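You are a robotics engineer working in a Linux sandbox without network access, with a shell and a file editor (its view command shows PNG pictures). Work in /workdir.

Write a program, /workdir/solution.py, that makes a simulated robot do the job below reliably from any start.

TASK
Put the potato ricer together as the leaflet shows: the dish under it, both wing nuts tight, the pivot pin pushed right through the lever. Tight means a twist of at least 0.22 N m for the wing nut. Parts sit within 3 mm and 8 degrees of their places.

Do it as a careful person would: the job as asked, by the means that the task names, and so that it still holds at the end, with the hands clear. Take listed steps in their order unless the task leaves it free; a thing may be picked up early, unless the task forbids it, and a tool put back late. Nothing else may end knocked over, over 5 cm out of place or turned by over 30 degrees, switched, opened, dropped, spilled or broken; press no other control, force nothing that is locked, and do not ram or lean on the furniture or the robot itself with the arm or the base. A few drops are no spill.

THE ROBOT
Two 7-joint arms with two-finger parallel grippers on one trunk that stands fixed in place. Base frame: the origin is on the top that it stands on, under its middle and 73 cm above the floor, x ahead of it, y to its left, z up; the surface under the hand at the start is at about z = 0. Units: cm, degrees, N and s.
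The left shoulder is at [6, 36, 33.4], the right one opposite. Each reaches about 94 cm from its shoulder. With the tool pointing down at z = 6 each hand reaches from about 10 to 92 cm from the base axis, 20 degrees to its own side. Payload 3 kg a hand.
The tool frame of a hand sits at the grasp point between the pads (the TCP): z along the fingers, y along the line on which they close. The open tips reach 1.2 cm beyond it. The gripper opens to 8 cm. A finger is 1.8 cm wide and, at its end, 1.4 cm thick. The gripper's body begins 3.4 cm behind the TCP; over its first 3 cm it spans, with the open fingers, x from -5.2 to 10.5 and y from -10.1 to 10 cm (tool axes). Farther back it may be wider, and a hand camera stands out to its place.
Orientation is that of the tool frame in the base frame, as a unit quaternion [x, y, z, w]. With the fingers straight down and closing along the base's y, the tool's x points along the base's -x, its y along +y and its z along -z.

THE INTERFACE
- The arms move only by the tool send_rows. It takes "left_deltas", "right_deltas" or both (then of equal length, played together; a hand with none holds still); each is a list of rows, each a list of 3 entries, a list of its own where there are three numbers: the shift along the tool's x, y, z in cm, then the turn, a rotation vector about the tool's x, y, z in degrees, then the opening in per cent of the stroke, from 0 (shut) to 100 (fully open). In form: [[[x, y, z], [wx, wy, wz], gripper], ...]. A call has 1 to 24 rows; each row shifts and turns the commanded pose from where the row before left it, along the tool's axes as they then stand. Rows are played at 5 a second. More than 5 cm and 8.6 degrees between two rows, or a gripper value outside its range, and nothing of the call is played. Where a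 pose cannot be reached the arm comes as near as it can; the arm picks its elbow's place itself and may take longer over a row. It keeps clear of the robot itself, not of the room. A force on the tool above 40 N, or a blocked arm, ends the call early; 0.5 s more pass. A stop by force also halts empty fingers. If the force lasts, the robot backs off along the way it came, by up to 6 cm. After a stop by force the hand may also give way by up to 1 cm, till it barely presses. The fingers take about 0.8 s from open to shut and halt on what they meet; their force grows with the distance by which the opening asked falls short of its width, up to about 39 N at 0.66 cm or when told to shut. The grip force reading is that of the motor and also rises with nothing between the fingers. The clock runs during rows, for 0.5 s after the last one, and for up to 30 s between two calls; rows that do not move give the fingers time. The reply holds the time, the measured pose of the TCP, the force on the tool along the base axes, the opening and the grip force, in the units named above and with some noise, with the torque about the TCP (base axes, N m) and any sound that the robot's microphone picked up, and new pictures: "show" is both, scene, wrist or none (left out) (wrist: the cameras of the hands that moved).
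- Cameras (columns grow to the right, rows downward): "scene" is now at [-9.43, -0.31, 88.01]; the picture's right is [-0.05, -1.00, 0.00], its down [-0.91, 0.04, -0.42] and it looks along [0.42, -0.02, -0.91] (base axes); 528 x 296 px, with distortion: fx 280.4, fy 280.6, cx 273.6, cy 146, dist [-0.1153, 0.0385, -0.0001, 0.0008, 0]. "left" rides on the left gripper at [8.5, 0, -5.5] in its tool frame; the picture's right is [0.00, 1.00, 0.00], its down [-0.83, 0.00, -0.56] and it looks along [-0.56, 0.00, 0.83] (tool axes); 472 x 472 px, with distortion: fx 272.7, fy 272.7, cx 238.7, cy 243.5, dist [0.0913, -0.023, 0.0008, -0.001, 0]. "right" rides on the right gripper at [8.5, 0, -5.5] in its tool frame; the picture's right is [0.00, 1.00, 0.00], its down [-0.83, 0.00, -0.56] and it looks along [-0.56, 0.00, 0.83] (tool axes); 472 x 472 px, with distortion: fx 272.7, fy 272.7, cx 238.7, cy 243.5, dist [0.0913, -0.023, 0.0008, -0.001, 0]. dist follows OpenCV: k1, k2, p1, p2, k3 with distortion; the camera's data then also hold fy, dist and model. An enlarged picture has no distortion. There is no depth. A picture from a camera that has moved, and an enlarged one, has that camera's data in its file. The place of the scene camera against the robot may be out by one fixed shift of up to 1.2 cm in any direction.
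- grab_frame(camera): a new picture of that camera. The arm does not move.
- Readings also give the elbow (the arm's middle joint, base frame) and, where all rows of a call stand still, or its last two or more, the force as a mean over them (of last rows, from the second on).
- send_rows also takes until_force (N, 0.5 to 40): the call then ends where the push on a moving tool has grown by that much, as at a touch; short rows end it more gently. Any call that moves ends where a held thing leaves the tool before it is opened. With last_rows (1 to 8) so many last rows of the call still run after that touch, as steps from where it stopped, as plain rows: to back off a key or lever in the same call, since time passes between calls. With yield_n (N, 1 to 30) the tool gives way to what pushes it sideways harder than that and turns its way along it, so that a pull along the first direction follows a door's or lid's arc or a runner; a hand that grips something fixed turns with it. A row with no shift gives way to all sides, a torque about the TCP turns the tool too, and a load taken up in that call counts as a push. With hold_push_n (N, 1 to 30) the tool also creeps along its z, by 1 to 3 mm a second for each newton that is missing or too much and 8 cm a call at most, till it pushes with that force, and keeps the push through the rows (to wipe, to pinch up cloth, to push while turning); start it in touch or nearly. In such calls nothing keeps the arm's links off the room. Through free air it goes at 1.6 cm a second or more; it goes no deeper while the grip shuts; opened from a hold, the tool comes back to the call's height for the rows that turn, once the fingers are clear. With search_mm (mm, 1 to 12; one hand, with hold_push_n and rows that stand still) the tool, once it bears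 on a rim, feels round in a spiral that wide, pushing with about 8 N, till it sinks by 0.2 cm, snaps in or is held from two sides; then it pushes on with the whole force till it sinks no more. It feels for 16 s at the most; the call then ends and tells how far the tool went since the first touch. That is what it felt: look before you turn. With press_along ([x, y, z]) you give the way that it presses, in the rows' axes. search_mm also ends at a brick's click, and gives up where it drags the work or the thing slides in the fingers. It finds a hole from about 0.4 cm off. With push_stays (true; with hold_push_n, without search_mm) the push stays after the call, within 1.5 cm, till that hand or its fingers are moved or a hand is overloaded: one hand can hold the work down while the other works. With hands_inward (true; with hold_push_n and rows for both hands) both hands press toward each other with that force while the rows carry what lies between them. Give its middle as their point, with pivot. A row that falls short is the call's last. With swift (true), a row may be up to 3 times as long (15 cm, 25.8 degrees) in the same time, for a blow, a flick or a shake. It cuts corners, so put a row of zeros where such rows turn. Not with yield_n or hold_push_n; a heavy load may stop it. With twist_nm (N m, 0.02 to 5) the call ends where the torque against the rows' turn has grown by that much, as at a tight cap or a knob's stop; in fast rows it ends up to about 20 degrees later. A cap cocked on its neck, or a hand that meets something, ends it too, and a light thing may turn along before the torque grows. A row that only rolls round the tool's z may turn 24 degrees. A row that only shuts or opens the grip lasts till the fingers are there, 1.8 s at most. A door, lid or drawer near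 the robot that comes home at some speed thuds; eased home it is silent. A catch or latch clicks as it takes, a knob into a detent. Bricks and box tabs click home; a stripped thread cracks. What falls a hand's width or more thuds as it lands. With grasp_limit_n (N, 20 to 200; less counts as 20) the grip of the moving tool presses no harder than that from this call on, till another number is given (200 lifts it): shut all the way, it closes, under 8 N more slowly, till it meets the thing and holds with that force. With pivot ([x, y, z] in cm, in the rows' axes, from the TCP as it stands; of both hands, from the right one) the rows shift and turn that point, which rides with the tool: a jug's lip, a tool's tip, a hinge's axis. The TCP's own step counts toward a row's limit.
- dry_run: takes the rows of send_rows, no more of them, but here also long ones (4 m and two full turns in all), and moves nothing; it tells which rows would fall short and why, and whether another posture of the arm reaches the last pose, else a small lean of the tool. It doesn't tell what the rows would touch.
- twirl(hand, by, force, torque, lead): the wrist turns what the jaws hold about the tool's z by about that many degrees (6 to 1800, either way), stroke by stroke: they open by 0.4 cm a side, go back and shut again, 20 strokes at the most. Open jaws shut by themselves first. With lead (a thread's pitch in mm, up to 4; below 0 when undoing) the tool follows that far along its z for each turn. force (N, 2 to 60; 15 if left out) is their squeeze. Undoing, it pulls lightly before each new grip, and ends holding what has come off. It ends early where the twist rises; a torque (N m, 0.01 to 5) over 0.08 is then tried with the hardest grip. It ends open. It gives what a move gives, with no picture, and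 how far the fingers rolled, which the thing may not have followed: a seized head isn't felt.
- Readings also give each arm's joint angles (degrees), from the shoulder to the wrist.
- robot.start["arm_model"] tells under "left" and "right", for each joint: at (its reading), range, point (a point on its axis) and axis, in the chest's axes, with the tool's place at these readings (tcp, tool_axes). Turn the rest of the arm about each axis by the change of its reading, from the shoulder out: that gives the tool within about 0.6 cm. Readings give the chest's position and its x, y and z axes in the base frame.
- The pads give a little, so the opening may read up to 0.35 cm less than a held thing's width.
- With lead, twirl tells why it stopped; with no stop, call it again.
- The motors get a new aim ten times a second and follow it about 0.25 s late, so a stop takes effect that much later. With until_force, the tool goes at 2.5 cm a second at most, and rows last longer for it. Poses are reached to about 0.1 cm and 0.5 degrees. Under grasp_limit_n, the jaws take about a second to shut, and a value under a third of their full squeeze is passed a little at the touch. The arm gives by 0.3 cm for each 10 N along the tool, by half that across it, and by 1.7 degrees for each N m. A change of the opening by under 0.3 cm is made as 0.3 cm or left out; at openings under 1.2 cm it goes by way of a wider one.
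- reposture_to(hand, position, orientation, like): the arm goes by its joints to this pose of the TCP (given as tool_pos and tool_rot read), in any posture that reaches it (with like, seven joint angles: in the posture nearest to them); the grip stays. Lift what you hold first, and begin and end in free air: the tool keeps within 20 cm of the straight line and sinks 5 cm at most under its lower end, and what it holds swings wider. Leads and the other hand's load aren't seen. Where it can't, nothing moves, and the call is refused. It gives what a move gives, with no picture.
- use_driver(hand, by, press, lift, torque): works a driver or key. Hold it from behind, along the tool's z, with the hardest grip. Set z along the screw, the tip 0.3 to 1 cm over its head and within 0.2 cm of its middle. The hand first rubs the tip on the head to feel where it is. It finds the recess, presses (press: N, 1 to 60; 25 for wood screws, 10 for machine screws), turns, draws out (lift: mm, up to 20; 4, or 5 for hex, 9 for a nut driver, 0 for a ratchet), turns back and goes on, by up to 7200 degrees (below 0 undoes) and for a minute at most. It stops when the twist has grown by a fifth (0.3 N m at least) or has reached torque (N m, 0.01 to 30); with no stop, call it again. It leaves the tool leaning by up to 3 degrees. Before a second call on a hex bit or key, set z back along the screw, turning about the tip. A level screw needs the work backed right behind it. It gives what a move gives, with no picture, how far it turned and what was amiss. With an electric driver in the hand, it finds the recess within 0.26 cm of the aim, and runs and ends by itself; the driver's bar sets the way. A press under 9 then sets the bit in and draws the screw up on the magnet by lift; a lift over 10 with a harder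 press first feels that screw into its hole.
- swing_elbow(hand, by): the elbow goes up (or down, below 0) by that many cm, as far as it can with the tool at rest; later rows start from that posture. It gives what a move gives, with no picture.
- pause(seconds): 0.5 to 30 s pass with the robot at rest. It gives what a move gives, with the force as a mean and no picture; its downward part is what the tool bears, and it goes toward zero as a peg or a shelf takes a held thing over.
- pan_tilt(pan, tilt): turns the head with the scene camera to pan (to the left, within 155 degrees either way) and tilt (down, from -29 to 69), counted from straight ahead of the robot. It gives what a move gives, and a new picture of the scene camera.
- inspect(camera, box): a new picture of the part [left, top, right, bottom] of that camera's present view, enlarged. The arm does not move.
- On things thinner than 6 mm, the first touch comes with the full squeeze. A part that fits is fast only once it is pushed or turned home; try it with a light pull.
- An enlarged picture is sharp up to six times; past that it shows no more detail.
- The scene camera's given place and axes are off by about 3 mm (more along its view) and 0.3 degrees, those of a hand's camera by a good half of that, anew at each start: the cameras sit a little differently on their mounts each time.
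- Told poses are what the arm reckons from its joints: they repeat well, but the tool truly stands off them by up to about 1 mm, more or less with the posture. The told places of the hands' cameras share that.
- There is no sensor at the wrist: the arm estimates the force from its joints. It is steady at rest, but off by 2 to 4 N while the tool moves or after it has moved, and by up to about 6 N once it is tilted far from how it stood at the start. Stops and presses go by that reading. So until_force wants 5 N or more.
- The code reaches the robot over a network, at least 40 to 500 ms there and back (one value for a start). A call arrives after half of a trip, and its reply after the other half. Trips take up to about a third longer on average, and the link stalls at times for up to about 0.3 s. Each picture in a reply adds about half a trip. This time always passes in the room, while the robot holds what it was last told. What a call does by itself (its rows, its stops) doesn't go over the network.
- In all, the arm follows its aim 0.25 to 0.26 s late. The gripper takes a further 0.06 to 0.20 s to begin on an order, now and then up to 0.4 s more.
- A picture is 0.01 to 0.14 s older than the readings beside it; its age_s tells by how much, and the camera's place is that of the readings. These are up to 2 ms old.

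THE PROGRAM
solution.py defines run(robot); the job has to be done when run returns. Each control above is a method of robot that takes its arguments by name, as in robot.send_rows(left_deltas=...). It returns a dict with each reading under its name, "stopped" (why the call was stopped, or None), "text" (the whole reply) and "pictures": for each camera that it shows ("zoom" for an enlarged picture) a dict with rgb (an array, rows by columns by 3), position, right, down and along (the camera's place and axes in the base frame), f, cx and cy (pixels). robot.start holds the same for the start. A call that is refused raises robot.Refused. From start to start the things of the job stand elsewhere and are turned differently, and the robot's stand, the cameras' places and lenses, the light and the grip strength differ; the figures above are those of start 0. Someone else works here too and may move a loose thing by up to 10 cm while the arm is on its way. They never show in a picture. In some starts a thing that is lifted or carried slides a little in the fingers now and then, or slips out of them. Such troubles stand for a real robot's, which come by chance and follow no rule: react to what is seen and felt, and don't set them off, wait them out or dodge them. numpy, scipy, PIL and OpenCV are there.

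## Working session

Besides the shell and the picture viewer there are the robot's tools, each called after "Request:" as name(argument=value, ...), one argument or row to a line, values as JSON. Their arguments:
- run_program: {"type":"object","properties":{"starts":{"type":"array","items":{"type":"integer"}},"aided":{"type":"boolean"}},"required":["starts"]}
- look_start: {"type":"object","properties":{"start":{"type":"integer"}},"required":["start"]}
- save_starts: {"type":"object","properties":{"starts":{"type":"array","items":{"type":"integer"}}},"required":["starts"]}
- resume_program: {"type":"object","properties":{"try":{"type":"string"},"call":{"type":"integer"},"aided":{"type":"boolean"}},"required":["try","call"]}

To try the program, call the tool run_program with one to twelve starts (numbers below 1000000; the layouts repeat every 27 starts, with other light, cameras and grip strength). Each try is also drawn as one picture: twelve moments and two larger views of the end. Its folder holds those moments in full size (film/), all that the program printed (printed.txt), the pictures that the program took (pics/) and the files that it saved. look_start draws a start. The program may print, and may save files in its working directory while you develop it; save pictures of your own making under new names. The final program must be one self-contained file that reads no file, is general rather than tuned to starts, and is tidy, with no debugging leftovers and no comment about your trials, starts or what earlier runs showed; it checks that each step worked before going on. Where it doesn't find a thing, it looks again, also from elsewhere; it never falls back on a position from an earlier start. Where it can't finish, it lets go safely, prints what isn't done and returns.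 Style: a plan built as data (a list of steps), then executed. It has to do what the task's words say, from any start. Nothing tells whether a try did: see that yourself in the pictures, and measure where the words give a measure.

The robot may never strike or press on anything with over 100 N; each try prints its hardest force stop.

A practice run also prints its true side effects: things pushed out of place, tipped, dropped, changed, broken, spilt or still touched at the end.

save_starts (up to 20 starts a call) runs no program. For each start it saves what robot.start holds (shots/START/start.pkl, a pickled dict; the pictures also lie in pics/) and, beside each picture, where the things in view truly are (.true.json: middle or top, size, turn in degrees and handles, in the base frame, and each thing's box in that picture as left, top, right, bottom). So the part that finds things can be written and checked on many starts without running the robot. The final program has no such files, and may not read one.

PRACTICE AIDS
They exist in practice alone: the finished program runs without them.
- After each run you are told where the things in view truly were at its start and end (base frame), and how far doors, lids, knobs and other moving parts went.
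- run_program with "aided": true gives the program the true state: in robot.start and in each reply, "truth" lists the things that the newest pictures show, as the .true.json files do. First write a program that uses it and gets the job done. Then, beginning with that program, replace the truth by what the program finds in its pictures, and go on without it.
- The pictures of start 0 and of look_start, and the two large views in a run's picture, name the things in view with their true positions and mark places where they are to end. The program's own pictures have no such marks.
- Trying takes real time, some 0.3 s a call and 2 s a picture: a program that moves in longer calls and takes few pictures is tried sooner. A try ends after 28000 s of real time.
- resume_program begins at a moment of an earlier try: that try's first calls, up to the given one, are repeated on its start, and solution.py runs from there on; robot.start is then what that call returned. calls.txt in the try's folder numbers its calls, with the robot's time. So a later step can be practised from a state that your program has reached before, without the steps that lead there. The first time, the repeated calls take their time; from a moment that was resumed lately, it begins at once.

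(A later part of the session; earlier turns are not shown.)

```bash
cd /workdir; ls; ls dev runs; cat dev/kin0.py; cat dev/x_lib.py
```

```text
dev
pics
runs
shots
solution.py
start0
tmp
dev:
e1.py
e2.py
e3.py
e4.py
e5.py
e6.py
e7.py
kin0.py
last.sh
meas.py
mont.py
x_asm.py
x_lib.py
x_more.py

runs:
003_start1
004_start15
005_start0
006_start7
007_start7
008_start7
009_start7
010_start7
011_start7
012_start11
013_start11
014_start10
import numpy as np
from scipy.spatial.transform import Rotation as Rot
LO=np.array([-164,-99,-164,6,-164,-33,-209.]);HI=np.array([164,99,164,174,164,179,119.])
def rz(a):
    a=np.radians(a);c,s=np.cos(a),np.sin(a);R=np.zeros(np.shape(a)+(3,3));R[...,0,0]=c;R[...,1,1]=c;R[...,0,1]=-s;R[...,1,0]=s;R[...,2,2]=1;return R
def ry(a):
    a=np.radians(a);c,s=np.cos(a),np.sin(a);R=np.zeros(np.shape(a)+(3,3));R[...,0,0]=c;R[...,2,2]=c;R[...,0,2]=s;R[...,2,0]=-s;R[...,1,1]=1;return R
S=np.array([6,-36,33.4]);UP=np.array([8.25,0,31.6]);FO=np.array([-8.25,0,38.4]);WR=np.array([-8.8,0,20.7]);M=np.diag([1,-1,1.])
def fk(q,h):
    q=np.asarray(q,float)
    R3=rz(q[...,0])@ry(q[...,1])@rz(q[...,2]);E=S+R3@UP;R4=R3@ry(q[...,3]);W=E+R4@FO
    R6=R4@rz(q[...,4])@ry(q[...,5]);p=W+R6@WR;R=R6@rz(q[...,6])
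    if h=='left': return p@M,M@R@M,E@M,W@M
    return p,R,E,W
def ik(p,R,h,q7=np.arange(-208,119,3.)):
    if h=='left': p=M@p;R=M@R@M
    R6=R@rz(-q7);W=p-R6@WR;d=S-W;L2=(d*d).sum(-1)
    a,b=np.linalg.norm(UP),np.linalg.norm(FO)
    c=(L2-a*a-b*b)/(2*a*b); ok=np.abs(c)<1
    q4=np.degrees(np.arccos(np.clip(c,-1,1))+np.arctan2(UP[0],UP[2])-np.arctan2(FO[0],FO[2]))
    A=-(FO+UP@ry(q4))
    D=np.einsum('nij,ni->nj',R6,d)
    s5=-D[:,1]/A[:,0]; ok&=np.abs(s5)<=1; s5=np.clip(s5,-1,1)
    out=[]
    for sg in(1,-1):
        c5=sg*np.sqrt(1-s5*s5);q5=np.degrees(np.arctan2(s5,c5))
        q6=np.degrees(np.arctan2(A[:,0]*c5,A[:,2])-np.arctan2(D[:,0],D[:,2]));q6=(q6+90)%360-90
        R3=R6@ry(-q6)@rz(-q5)@ry(-q4)
        for t in(1,-1):
            q2=t*np.degrees(np.arccos(np.clip(R3[:,2,2],-1,1)))
            q1=np.degrees(np.arctan2(t*R3[:,1,2],t*R3[:,0,2]));q3=np.degrees(np.arctan2(t*R3[:,2,1],-t*R3[:,2,0]))
            out.append(np.stack([q1,q2,q3,q4,q5,q6,q7],-1)[ok])
    Q=np.concatenate(out)
    return Q[((Q>LO)&(Q<HI)).all(1)]
def margin(Q): return np.minimum(Q-LO,HI-Q).min(-1)
import numpy as np, pickle, time
from scipy.spatial.transform import Rotation as Rot
def Rz(a): return Rot.from_euler('z',a,degrees=True).as_matrix()
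def Ry(a): return Rot.from_euler('y',a,degrees=True).as_matrix()
def Rx(a): return Rot.from_euler('x',a,degrees=True).as_matrix()
DOWN=np.diag([-1.,1,-1])
def down(yaw=0,pitch=0,roll=0): return Rz(yaw)@DOWN@Ry(pitch)@Rx(roll)
CAMP=np.array([8.5,0,-5.5]); CAMA=np.array([-0.5615,0,0.8275])
class X:
    def __init__(s,robot):
        s.r=robot; s.last=dict(robot.start); s.g={h:(0 if robot.start[h+'_finger_force']>10 else min(100,robot.start[h+'_gripper_width']/8*100)) for h in('left','right')}
        s.log=[]
    def upd(s,r):
        s.last.update({k:v for k,v in r.items() if k!='pictures'})
        if r.get('stopped'): print('STOP',r['stopped'])
        return r
    def pose(s,h):
        return np.array(s.last[h+'_tool_pos']),Rot.from_quat(s.last[h+'_tool_rot']).as_matrix()
    def rows(s,p0,R0,p,R,g,step=4.5,turn=8):
        rv=Rot.from_matrix(R0.T@R).as_rotvec(degrees=True)
        n=max(1,int(np.ceil(max(np.linalg.norm(p-p0)/step,np.linalg.norm(rv)/turn))))
        out=[];Rc=R0
        for i in range(n):
            out.append([list(map(float,Rc.T@(p-p0)/n)),list(map(float,rv/n)),float(g)])
            Rc=Rc@Rot.from_rotvec(rv/n,degrees=True).as_matrix()
        return out
    def go(s,h,p,R=None,g=None,step=4.5,turn=8,**kw):
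        p0,R0=s.pose(h); p=np.array(p,float)
        if R is None: R=R0
        if g is not None: s.g[h]=g
        rows=s.rows(p0,R0,p,R,s.g[h],step,turn)
        for i in range(0,len(rows),24):
            r=s.upd(s.r.send_rows(**{h+'_deltas':rows[i:i+24]},**kw))
            if r['stopped']: break
        p1,R1=s.pose(h)
        print('go',h,p.round(2),'err',(p1-p).round(2),round(np.degrees(Rot.from_matrix(R.T@R1).magnitude()),2),s.last[h+'_joint angles'],'F',s.last[h+'_wrist_force'],'t',s.last['time'])
        return r
    def grip(s,h,g,**kw):
        s.g[h]=g
        r=s.upd(s.r.send_rows(**{h+'_deltas':[[[0,0,0],[0,0,0],g]]},**kw))
        print('grip',h,g,r[h+'_gripper_width'],r[h+'_finger_force'])
        return r
    def view(s,h,target,dist,R):
        cam=np.array(target)-R@CAMA*dist
        return s.go(h,cam-R@CAMP,R)
    def shot(s,cam,box=None,tag=''):
        r=s.r.grab_frame(camera=cam) if box is None else s.r.inspect(camera=cam,box=box)
        pic=list(r['pictures'].values())[0]
        s.log.append(dict(tag=tag,cam=cam,box=box,pic=pic,state={k:v for k,v in s.last.items() if k not in('pictures',)},truth=r.get('truth')))
        return pic
    def save(s): pickle.dump(s.log,open('log.pkl','wb'))
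def thing(robot,name):
    return [t for t in robot.start['truth'] if name in t['name']]
```

```bash
cd /workdir; cat dev/x_more.py dev/x_asm.py; cat dev/meas.py dev/mont.py dev/last.sh; cat dev/e7.py
```

```text
def best(p,R,h,near=None):
    Q=ik(np.array(p,float),R,h)
    if not len(Q): print('NO IK',p); return None
    E=fk(Q,h)[2]
    c=-np.minimum(margin(Q),30)+np.maximum(0,58-E[:,2])+.1*np.abs(Q[:,0])+.1*np.abs(Q[:,2])
    if near is not None: c=c+.1*np.abs(Q-near).max(1)
    return Q[np.argmin(c)]
def rep(x,h,p,R):
    q=best(p,R,h,np.array(x.last[h+'_joint angles']))
    t=x.last['time']
    try: r=x.upd(x.r.reposture_to(hand=h,position=list(map(float,p)),orientation=Rot.from_matrix(R).as_quat().tolist(),like=q.tolist()))
    except x.r.Refused as e: print('REFUSED',e); raise
    p1,R1=x.pose(h)
    print('rep',h,np.round(p,1),'err',(p1-p).round(2),round(np.degrees(Rot.from_matrix(R.T@R1).magnitude()),2),q.round(0).tolist(),x.last[h+'_joint angles'],'dt',round(x.last['time']-t,1))
    return r
def camto(x,h,cam,target,up):
    a=np.array(target,float)-cam;a/=np.linalg.norm(a)
    d=-np.array(up,float);d-=a*(a@d);d/=np.linalg.norm(d);r=np.cross(d,a)
    C=np.array([[0,1,0],[-CAMA[2],0,CAMA[0]],CAMA]).T
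    R=np.array([r,d,a]).T@C.T
    return rep(x,h,np.array(cam)-R@CAMP,R)
class Y(X):
    def __init__(s,robot):
        super().__init__(robot); s.cmd={h:s.pose(h) for h in('left','right')}; s.known={}; s.note(robot.start)
    def note(s,r):
        by={}
        for t in r.get('truth') or []: by.setdefault(t['name'],[]).append(t)
        s.known.update(by)
    def upd(s,r):
        super().upd(r); s.note(r)
        for l in r['text'].split('\n'):
            if not l.startswith(('left_','right_','chest','head pan','time','right joints','left joints')): print('  |',l)
        return r
    def T(s,n,i=0):
        t=[v for k,v in s.known.items() if n in k][0][i]; return np.array(t['centre']),t['yaw']
    def show(s,*names):
        s.upd(s.r.grab_frame(camera='scene'))
        for n in names:
            for k,v in s.known.items():
                if n in k:
                    for t in v: print('   T',k,t['centre'],t['yaw'],t['tilt'],t['foot_top_z'])
    def go(s,h,p,R=None,g=None,step=4.5,turn=8,extra=0,**kw):
        p0,R0=s.cmd[h]; p=np.array(p,float)
        if R is None: R=R0
        if g is not None: s.g[h]=g
        rows=s.rows(p0,R0,p,R,s.g[h],step,turn)+[[[0,0,0],[0,0,0],s.g[h]]]*extra
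        s.cmd[h]=(p,R)
        for i in range(0,len(rows),24):
            r=s.upd(s.r.send_rows(**{h+'_deltas':rows[i:i+24]},**kw))
            if r['stopped']: s.cmd[h]=s.pose(h); break
        p1,R1=s.pose(h)
        if kw.get('hold_push_n') or np.linalg.norm(p1-p)>.5: s.cmd[h]=s.pose(h)
        print('go',h,p.round(2),'err',(p1-p).round(2),round(np.degrees(Rot.from_matrix(R.T@R1).magnitude()),2),'F',s.last[h+'_wrist_force'],s.last[h+'_moment'],'w',s.last[h+'_gripper_width'],'t',s.last['time'])
        return r
    def rep(s,h,p,R):
        r=rep(s,h,np.array(p,float),R); s.cmd[h]=(np.array(p,float),R) if r else s.pose(h); return r
    def up(s,h,z,**kw):
        p=s.cmd[h][0].copy(); p[2]=z; return s.go(h,p,**kw)
    def pick(s,h,p,R,w,safe=27,**kw):
        s.rep(h,[p[0],p[1],safe],R); s.go(h,np.array(p)+[0,0,3],g=w/8*100); s.go(h,p,step=1.5,until_force=10); s.grip(h,0,**kw); s.up(h,p[2]+2,step=1); s.up(h,safe)
def ax(yaw):
    a=np.radians(yaw); return np.array([np.cos(a),np.sin(a),0]),np.array([-np.sin(a),np.cos(a),0])
Z=np.array([0,0,1.])
def tool(z,y):
    z=np.array(z,float);z/=np.linalg.norm(z);y=np.array(y,float);y=y-z*(y@z);y/=np.linalg.norm(y);return np.array([np.cross(y,z),y,z]).T
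import numpy as np, cv2, pickle
def proj(pic,P):
    d=np.asarray(P,float)-pic['position']
    z=d@pic['along']; x=d@pic['right']/z; y=d@pic['down']/z
    if 'dist' in pic:
        k1,k2,p1,p2,k3=pic['dist']; r2=x*x+y*y; k=1+k1*r2+k2*r2*r2
        x,y=x*k+2*p1*x*y+p2*(r2+2*x*x),y*k+p1*(r2+2*y*y)+2*p2*x*y
    return np.stack([pic['f']*x+pic['cx'],pic.get('fy',pic['f'])*y+pic['cy']],-1)
def rect(pic,o,a,b,ra,rb,ppc=60,grid=1.0):
    """view of plane o + s a + t b; s to the right, t up"""
    s=np.arange(ra[0],ra[1],1/ppc); t=np.arange(rb[1],rb[0],-1/ppc)
    P=np.array(o,float)+s[None,:,None]*np.array(a,float)+t[:,None,None]*np.array(b,float)
    uv=proj(pic,P).astype(np.float32)
    im=cv2.remap(pic['rgb'],uv[...,0],uv[...,1],cv2.INTER_CUBIC)
    im=np.clip(255*(im/255.)**0.75,0,255).astype(np.uint8)
    ov=im.copy()
    for g in np.arange(np.ceil(ra[0]/grid)*grid,ra[1],grid):
        x=int(round((g-ra[0])*ppc)); cv2.line(ov,(x,0),(x,im.shape[0]),(0,255,255),1)
    for g in np.arange(np.ceil(rb[0]/grid)*grid,rb[1],grid):
        y=int(round((rb[1]-g)*ppc)); cv2.line(ov,(0,y),(im.shape[1],y),(0,255,255),1)
    im=cv2.addWeighted(im,.7,ov,.3,0)
    for g in np.arange(np.ceil(ra[0]),ra[1],1): cv2.putText(im,'%g'%g,(int((g-ra[0])*ppc)+2,12),0,.4,(255,255,0),1)
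    for g in np.arange(np.ceil(rb[0]),rb[1],1): cv2.putText(im,'%g'%g,(2,int((rb[1]-g)*ppc)-2),0,.4,(255,255,0),1)
    return im
def axes(yaw):
    a=np.radians(yaw); return np.array([np.cos(a),np.sin(a),0]),np.array([-np.sin(a),np.cos(a),0]),np.array([0,0,1.])
def save(f,ims,horizontal=True):
    if horizontal:
        H=max(i.shape[0] for i in ims); M=np.hstack([np.pad(i,((0,H-i.shape[0]),(0,4),(0,0))) for i in ims])
    else:
        W=max(i.shape[1] for i in ims); M=np.vstack([np.pad(i,((0,4),(0,W-i.shape[1]),(0,0))) for i in ims])
    if f: cv2.imwrite(f,M[...,::-1])
    return M
import sys
from PIL import Image
def mont(files,cols,out,scale=1):
    ims=[Image.open(f).convert('RGB') for f in files]
    ims=[i.resize((int(i.width*scale),int(i.height*scale)),Image.LANCZOS) for i in ims]
    w=max(i.width for i in ims);h=max(i.height for i in ims)
    rows=(len(ims)+cols-1)//cols
    M=Image.new('RGB',(w*cols,h*rows))
    for k,i in enumerate(ims): M.paste(i,((k%cols)*w,(k//cols)*h))
    M.save(out)
if __name__=='__main__':
    mont(sys.argv[4:],int(sys.argv[2]),sys.argv[1],float(sys.argv[3]))
P=$(ls -d /workdir/runs/* | tail -1); date; echo $P; grep -v '^STOP\|taken' $P/printed.txt | sed 's/; the commanded pose now.*//' | cut -c1-${1:-170}; tail -1 $P/calls.txt
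def run(robot):
    x=Y(robot); h='left'
    x.rep('right',[-5,-80,45],down(-100))
    st,sy=x.T('stand'); st[2]=0; u,v=ax(sy)
    x.up(h,36); x.go(h,[40,-8,34]); x.rep(h,st-7*u+Z*26,tool(-Z,-u))
    x.go(h,st-7*u+Z*17.6,g=45); x.grip(h,0)
    x.go(h,st-7*u+Z*18.6,step=.5,extra=2); x.show('stand')
    x.go(h,st-7*u+Z*18.6+[3,8,0],step=1.5,extra=1); x.show('stand')
    x.go(h,st-7*u+Z*18.6+[5,14,0],step=1.5,extra=1); x.show('stand')
    x.go(h,st-7*u+Z*17.6+[5,14,0],step=.5,extra=2); x.show('stand')
    x.grip(h,45); x.up(h,30); x.show('stand')
```

View /workdir/start0/pics/000_scene.png

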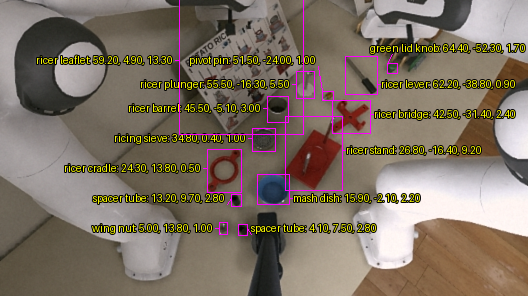

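```bash
cd /workdir; python3 dev/mont.py tmp/all_a.png 3 1.0 $(for i in 1 2 3 4 5 6 7 8 9 10 11 12; do ls shots/$i/pics/*scene.png; done); cat runs/012_start11/calls.txt | tail -30; cat dev/e5.py dev/e6.py; python3 -c "
import json
print(json.dumps(json.load(open('shots/7/pics/000_scene.true.json')))[:6000])"
```

```text
13 22.9 s send_rows
14 24.3 s send_rows
15 24.7 s grab_frame
16 31.1 s reposture_to
17 33.2 s send_rows
18 35.2 s send_rows
19 36.7 s send_rows
20 38.0 s send_rows
21 40.1 s send_rows
22 40.5 s grab_frame
23 40.9 s grab_frame
24 42.9 s send_rows
25 44.1 s send_rows
26 44.4 s grab_frame
27 48.2 s send_rows
28 49.4 s send_rows
29 51.0 s send_rows
30 51.4 s grab_frame
31 58.9 s reposture_to
32 61.1 s send_rows
33 64.2 s send_rows
34 65.6 s send_rows
35 66.8 s send_rows
36 68.8 s send_rows
37 69.1 s grab_frame
38 71.7 s send_rows
39 72.9 s send_rows
40 73.2 s grab_frame
41 76.2 s send_rows
42 76.6 s grab_frame
def run(robot):
    x=Y(robot); h='right'
    K={k:v for k,v in x.known.items()}
    x.rep('left',[-5,80,45],down(100))
    st,sy=x.T('stand'); st[2]=0; u,v=ax(sy)
    x.up(h,36); x.rep(h,[35,10,28],down(0))
    x.go(h,st+7*u+Z*24,tool(-Z,-u),g=45); x.go(h,st+7*u+Z*17.3,step=1.5,until_force=10,extra=0)
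    x.upd(robot.pause(seconds=1)); print(x.last[h+'_wrist_force'],x.last[h+'_moment'])
    x.grip(h,0); x.go(h,st+7*u+Z*18.8,step=.5,extra=3); x.show('stand')
    x.go(h,st+7*u+Z*17.3,step=.5); x.go(h,st+11*u+Z*17.3,step=1,extra=2); x.show('stand')
    x.grip(h,45); x.up(h,27); x.show('stand')
    st,sy=x.T('stand'); st[2]=0; u,v=ax(sy)
    c,cy=np.array([14.6,15.2,0]),-93; cu,cv=ax(cy); c=c-.3*cv
    x.pick(h,c+4.3*cu+Z*1.35,tool(-Z,cv),4.5)
    x.shot(h,None,'bridge'); x.show('bridge')
    x.go(h,st+4.3*u+Z*27,tool(-Z,v)); x.go(h,st+4.3*u+Z*20.5); x.shot(h,None,'bridge'); x.go(h,st+4.3*u+Z*15.5,step=.3,until_force=7)
    x.grip(h,55); x.up(h,27); x.show('bridge','stand')
    c,cy=np.array([48,3.3,0]),-50; cu,cv=ax(cy)
    x.pick(h,c+Z*1.35,tool(-Z,cv if cv[1]>0 else -cv),4.2)
    x.shot(h,None,'nut')
    x.go(h,st+7*u+Z*27,tool(-Z,-u)); x.go(h,st+7*u+Z*20.5); x.shot(h,None,'nut'); x.go(h,st+7*u+Z*18,step=.2,until_force=6)
    x.show('wing','stand')
    x.save()
def run(robot):
    x=Y(robot); h='right'
    st=np.array([30.6,29.6,0]); sy=-88; u,v=ax(sy)
    for i in range(3):
        r=x.upd(robot.twirl(hand=h,by=1800,force=30,torque=0.3,lead=1.25))
        print({k:r[k] for k in r if k.startswith('right') or k=='time'}, [k for k in r if not k.startswith(('right','left'))])
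        x.show('wing','bridge','stand')
        if r['stopped']: break
    x.cmd[h]=x.pose(h); x.g[h]=45
    x.up(h,27)
    c,cy=np.array([25.3,-3.3,0]),-121; cu,cv=ax(cy)
    x.go(h,c+Z*27,tool(-Z,-cu))
    x.pick(h,c-1.5*cv+Z*1.6,tool(-Z,-cu),3)
    x.show('lever'); x.shot(h,None,'lever')
    x.save()
{"time_s": 0.0, "things": [{"name": "ricer stand", "centre": [23.7, -15.9, 9.2], "size": [19.0, 11.5, 18.4], "yaw": -93.0, "tilt": 0, "foot_top_z": [0.0, 18.4], "box": [254, 138, 316, 188]}, {"name": "mash dish", "centre": [17.0, 2.1, 2.2], "size": [10.0, 10.0, 4.3], "yaw": -79.0, "tilt": 0, "foot_top_z": [0.0, 4.3], "box": [221, 182, 253, 213]}, {"name": "spacer tube", "centre": [22.1, 11.1, 2.8], "size": [2.4, 2.3, 5.5], "yaw": -106.0, "tilt": 0, "foot_top_z": [0.0, 5.5], "box": [202, 184, 213, 196]}, {"name": "spacer tube", "centre": [30.3, 13.9, 2.8], "size": [2.4, 2.3, 5.5], "yaw": -76.0, "tilt": 0, "foot_top_z": [0.0, 5.5], "box": [189, 164, 200, 176]}, {"name": "ricer cradle", "centre": [41.2, 8.2, 0.5], "size": [16.8, 9.6, 1.0], "yaw": -83.0, "tilt": 0, "foot_top_z": [0.0, 1.0], "box": [185, 130, 229, 154]}, {"name": "ricing sieve", "centre": [38.6, -9.0, 1.0], "size": [8.0, 8.0, 2.0], "yaw": -99.0, "tilt": 0, "foot_top_z": [0.0, 2.0], "box": [243, 125, 265, 146]}, {"name": "ricer barrel", "centre": [40.4, -22.7, 3.0], "size": [7.3, 7.3, 6.0], "yaw": -99.0, "tilt": 0, "foot_top_z": [0.0, 6.0], "box": [279, 107, 299, 132]}, {"name": "ricer plunger", "centre": [42.1, -32.5, 5.5], "size": [6.5, 6.5, 10.9], "yaw": -102.0, "tilt": 0, "foot_top_z": [0.0, 10.9], "box": [303, 96, 320, 121]}, {"name": "ricer bridge", "centre": [24.9, -36.2, 2.4], "size": [17.0, 12.1, 4.8], "yaw": -87.0, "tilt": 0, "foot_top_z": [0.0, 4.8], "box": [315, 130, 359, 165]}, {"name": "ricer lever",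 "centre": [34.3, -55.9, 0.9], "size": [2.6, 19.9, 1.8], "yaw": -58.0, "tilt": 0, "foot_top_z": [0.0, 1.9], "box": [353, 100, 399, 133]}, {"name": "pivot pin", "centre": [39.1, -43.2, 1.0], "size": [4.6, 2.0, 2.0], "yaw": -121.0, "tilt": 0, "foot_top_z": [0.0, 2.0], "box": [335, 110, 347, 116]}, {"name": "wing nut", "centre": [34.8, 23.7, 1.0], "size": [3.6, 1.9, 2.0], "yaw": -79.0, "tilt": 0, "foot_top_z": [0.0, 2.0], "box": [161, 164, 172, 171]}, {"name": "wing nut", "centre": [49.2, -44.1, 1.0], "size": [3.6, 1.9, 2.0], "yaw": -97.0, "tilt": 0, "foot_top_z": [0.0, 2.0], "box": [328, 89, 337, 95]}, {"name": "ricer leaflet", "centre": [59.6, -6.9, 13.3], "size": [42.0, 19.3, 26.5], "yaw": -89.0, "tilt": 0, "foot_top_z": [0.0, 26.5], "box": [159, 20, 294, 127]}, {"name": "green lid knob", "centre": [23.5, -67.5, 1.7], "size": [3.4, 3.4, 3.3], "yaw": -180.0, "tilt": 0, "foot_top_z": [0.0, 3.3], "box": [411, 125, 421, 130]}]}
```

View /workdir/tmp/all_a.png

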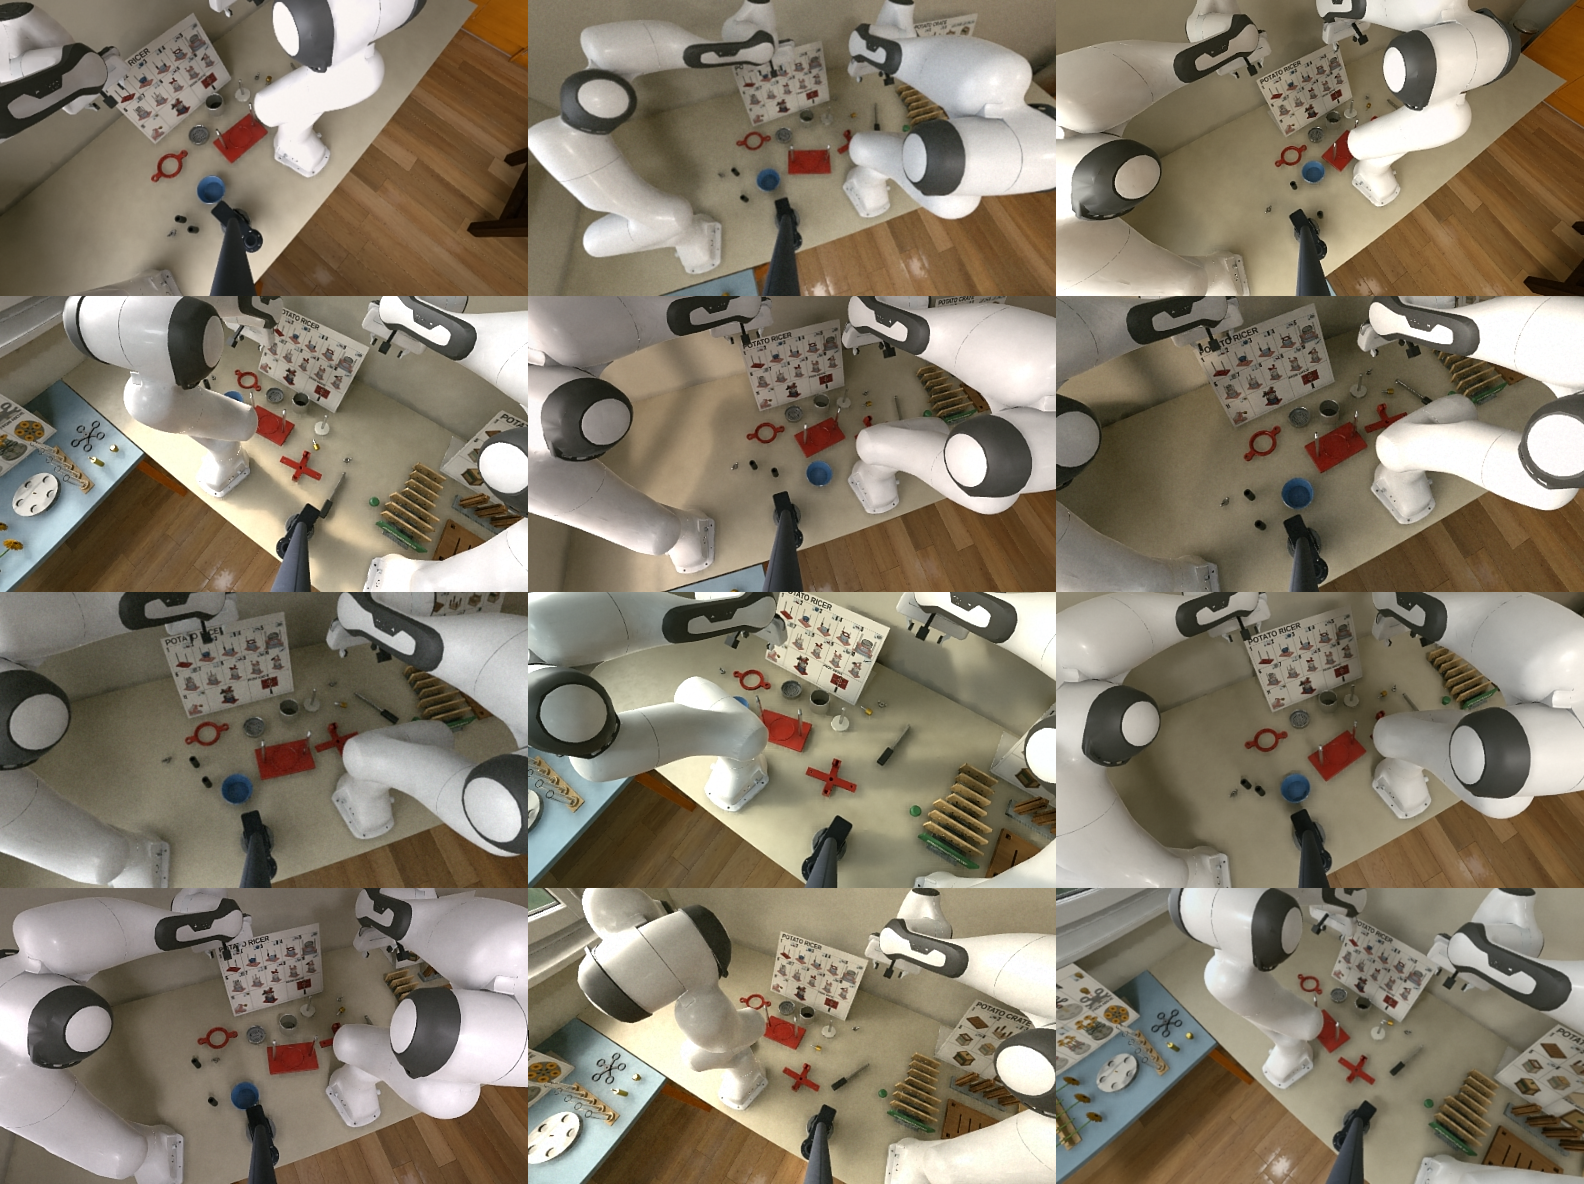

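```bash
cd /workdir; python3 - <<'E'
import json,glob
ab={'ricer stand':'ST','mash dish':'di','spacer tube':'sp','ricer cradle':'cr','ricing sieve':'si','ricer barrel':'ba','ricer plunger':'pl','ricer bridge':'br','ricer lever':'le','pivot pin':'pi','wing nut':'nu','ricer leaflet':'LF'}
for s in range(27):
    T={}
    for f in sorted(glob.glob(f'shots/{s}/pics/*.true.json')):
        for t in json.load(open(f))['things']:
            T[(t['name'],tuple(t['centre']))]=t
    print(s,' '.join(f"{ab.get(t['name'],t['name'][:5])}({t['centre'][0]:.0f},{t['centre'][1]:.0f}"+(f",{t['yaw']:.0f})" if ab.get(t['name']) in('ST','cr','br','le','pi','LF') else ')') for t in T.values()))
E
```

```text
0 ST(27,-16,-37) di(16,-2) sp(4,8) sp(13,10) cr(24,14,-34) si(35,0) ba(46,-5) pl(56,-16) br(42,-31,-57) le(62,-39,-66) pi(52,-24,-54) nu(5,14) nu(64,-19) LF(59,5,-44) green(64,-52)
1 ST(22,-24,-95) di(14,-2) sp(9,11) sp(15,12) cr(34,3,-93) si(35,-13) ba(39,-26) pl(35,-38) le(22,-61,-113) pi(32,-50,-66) nu(14,18) nu(37,-49) LF(55,-20,-91)
2 ST(22,-16,-106) di(18,3) sp(13,15) sp(26,16) cr(40,6,-96) si(38,-9) ba(42,-22) pl(41,-32) br(25,-39,-75) le(33,-56,-114) pi(39,-44,-81) nu(52,-41) LF(59,-16,-85) green(24,-68) short(38,-80) short(34,-80)
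3 ST(21,-33,-74) di(19,-15) sp(2,-8) sp(19,-5) cr(33,-11,-88) si(35,-26) ba(37,-37) pl(37,-48) le(23,-71,-84) pi(35,-58,-58) nu(16,9) nu(40,-62) LF(53,-34,-87)
4 ST(27,33,-86) di(26,52) sp(27,68) cr(41,56,-98) si(41,40) ba(43,28) pl(39,14) br(20,12,-82) le(18,-4,-87) pi(31,12,-125) nu(33,70) nu(33,-2) LF(59,34,-90)
5 ST(28,-22,-79) di(12,-16) sp(17,0) sp(23,7) cr(36,-0,-92) si(41,-15) ba(41,-27) pl(41,-38) br(24,-45,-82) le(28,-61,-106) pi(37,-48,-89) nu(25,15) nu(43,-50) LF(58,-21,-87)
6 ST(25,-23,-85) di(15,-4) sp(11,10) sp(21,9) cr(38,-1,-67) si(41,-16) ba(37,-26) pl(42,-42) br(26,-44,-95) le(31,-61,-69) pi(37,-51,-115) nu(23,18) nu(48,-50) LF(59,-14,-87) green(24,-72)
7 ST(24,-16,-93) di(17,2) sp(22,11) sp(30,14) cr(41,8,-83) si(39,-9) ba(40,-23) pl(42,-32) br(25,-36,-87) le(34,-56,-58) pi(39,-43,-121) nu(35,24) nu(49,-44) LF(60,-7,-89) green(24,-68)
8 ST(24,34,-76) di(21,52) cr(36,57,-81) si(40,41) ba(40,29) pl(38,18) br(18,10,-78) le(42,-2,-97) pi(48,13,-96) nu(33,70) nu(54,9) LF(57,39,-90)
9 ST(22,-21,-79) di(16,-2) sp(21,9) sp(25,13) cr(40,1,-98) si(42,-14) ba(43,-28) pl(41,-37) br(24,-44,-79) le(25,-59,-88) pi(38,-50,-79) nu(25,18) nu(39,-56) LF(60,-27,-90) green(24,-72)
10 ST(23,-19,-101) di(13,2) sp(15,14) sp(31,17) cr(41,7,-95) si(37,-9) ba(36,-22) pl(41,-33) br(24,-41,-92) le(21,-57,-88) pi(36,-46,-65) nu(31,10) nu(43,-49) LF(58,-23,-89) green(24,-68) short(38,-80)
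11 ST(30,33,-88) di(16,48) sp(15,66) sp(29,68) cr(39,54,-73) si(43,38) ba(43,26) pl(40,14) br(15,15,-93) le(25,-3,-121) pi(30,16,-84) nu(16,74) nu(48,3) LF(59,31,-89) short(46,-30)
12 ST(23,33,-102) cr(38,57,-94) si(41,41) ba(42,28) pl(36,15) br(17,12,-86) le(34,-2,-100) pi(44,15,-71) nu(46,5) LF(58,31,-91)
13 ST(24,-20,-98) di(20,-2) sp(10,-3) sp(24,8) cr(37,1,-104) si(40,-16) ba(38,-28) pl(36,-40) br(23,-45,-83) le(32,-61,-107) pi(44,-38,-93) nu(22,20) nu(43,-48) LF(58,-23,-86)
14 ST(29,33,-88) sp(31,58) cr(41,59,-77) si(42,41) ba(41,25) pl(31,14) br(16,11,-66) le(32,-5,-96) pi(46,13,-82) nu(40,13) LF(60,33,-87) short(46,-30) green(24,-18) short(42,-30) short(38,-30)
15 ST(25,34,-73) di(21,52) sp(20,64) sp(13,63) cr(38,58,-88) si(42,41) ba(41,25) pl(37,14) br(22,11,-80) le(28,-7,-110) pi(44,14,-111) nu(27,74) nu(37,4) LF(59,26,-86)
16 ST(28,-24,-71) di(14,-4) sp(20,13) sp(20,6) cr(38,7,-94) si(42,-10) ba(42,-28) pl(43,-37) br(29,-45,-90) le(26,-59,-85) pi(39,-44,-78) nu(27,2) nu(42,-51) LF(58,-28,-91) short(38,-86) short(42,-86)
17 ST(17,-21,-89) di(17,-3) sp(14,12) sp(22,7) cr(36,4,-95) si(37,-14) ba(36,-30) pl(36,-41) br(23,-42,-88) pi(34,-49,-116) nu(26,6) nu(46,-46) LF(55,-18,-93)
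18 ST(23,-18,-67) di(17,3) sp(6,6) sp(16,13) cr(39,4,-68) si(40,-12) ba(41,-22) pl(41,-35) br(23,-40,-90) pi(33,-42,-81) nu(19,20) nu(37,-44) LF(59,-22,-86) short(42,-80) short(46,-80) short(38,-80)
19 ST(23,-19,-105) di(12,0) sp(18,10) sp(29,15) cr(38,6,-97) si(39,-10) ba(41,-22) pl(43,-35) br(25,-40,-93) le(40,-54,-84) pi(35,-46,-100) nu(26,25) nu(41,-43) LF(59,-24,-87)
20 ST(22,34,-88) di(20,54) sp(32,61) sp(31,54) cr(41,58,-86) si(37,42) ba(37,26) pl(35,14) br(14,13,-110) le(27,-5,-65) pi(28,14,-81) nu(29,71) nu(49,11) LF(58,41,-90)
21 ST(17,-22,-95) di(13,-1) sp(14,7) sp(23,1) cr(32,1,-94) si(36,-14) ba(38,-28) pl(36,-40) br(23,-43,-97) le(27,-62,-126) pi(35,-50,-97) nu(46,-50) LF(55,-20,-92)
22 ST(21,-32,-95) di(20,-11) sp(10,-2) sp(19,3) cr(33,-6,-91) si(36,-23) ba(36,-37) pl(35,-50) le(19,-72,-80) pi(32,-63,-122) nu(14,3) nu(51,-51) LF(56,-23,-91)
23 ST(24,-31,-80) di(8,-20) sp(14,-6) sp(17,1) cr(34,-3,-107) si(38,-20) ba(39,-36) pl(32,-47) le(28,-71,-86) nu(22,5) nu(40,-60) LF(55,-29,-90)
24 ST(26,33,-97) di(24,53) sp(15,51) sp(19,63) cr(41,60,-83) si(40,44) ba(40,26) pl(39,14) br(16,12,-79) le(25,-6,-77) pi(30,13,-117) nu(18,69) LF(59,31,-92) short(46,-30)
25 ST(25,33,-64) di(23,53) sp(32,56) cr(41,60,-87) si(42,39) ba(41,27) pl(36,15) br(19,11,-84) le(35,-6,-88) pi(46,16,-72) nu(32,66) nu(49,6) LF(58,42,-88) green(24,-18)
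26 ST(25,-15,-81) di(15,3) sp(16,16) sp(25,15) cr(40,10,-95) si(38,-5) ba(41,-23) pl(38,-34) br(23,-37,-93) le(33,-55,-95) pi(35,-44,-68) nu(29,20) nu(46,-46) LF(58,-8,-92) green(24,-68) short(34,-80)
```

```bash
cd /workdir; cat > solution.py <<'E'
import time
def run(robot):
    print('wall', time.time())
    for i in range(10):
        robot.send_rows(left_deltas=[[[0,0,-.1 if i%2==0 else .1],[0,0,0],100]]*12)
    print('wall', time.time())
    for i in range(4):
        robot.inspect(camera='scene',box=[100,100,276,199])
    print('wall', time.time())
    r=robot.pause(seconds=10)
    print('wall', time.time(), r['time'])
E
```

```text
(no output)
```

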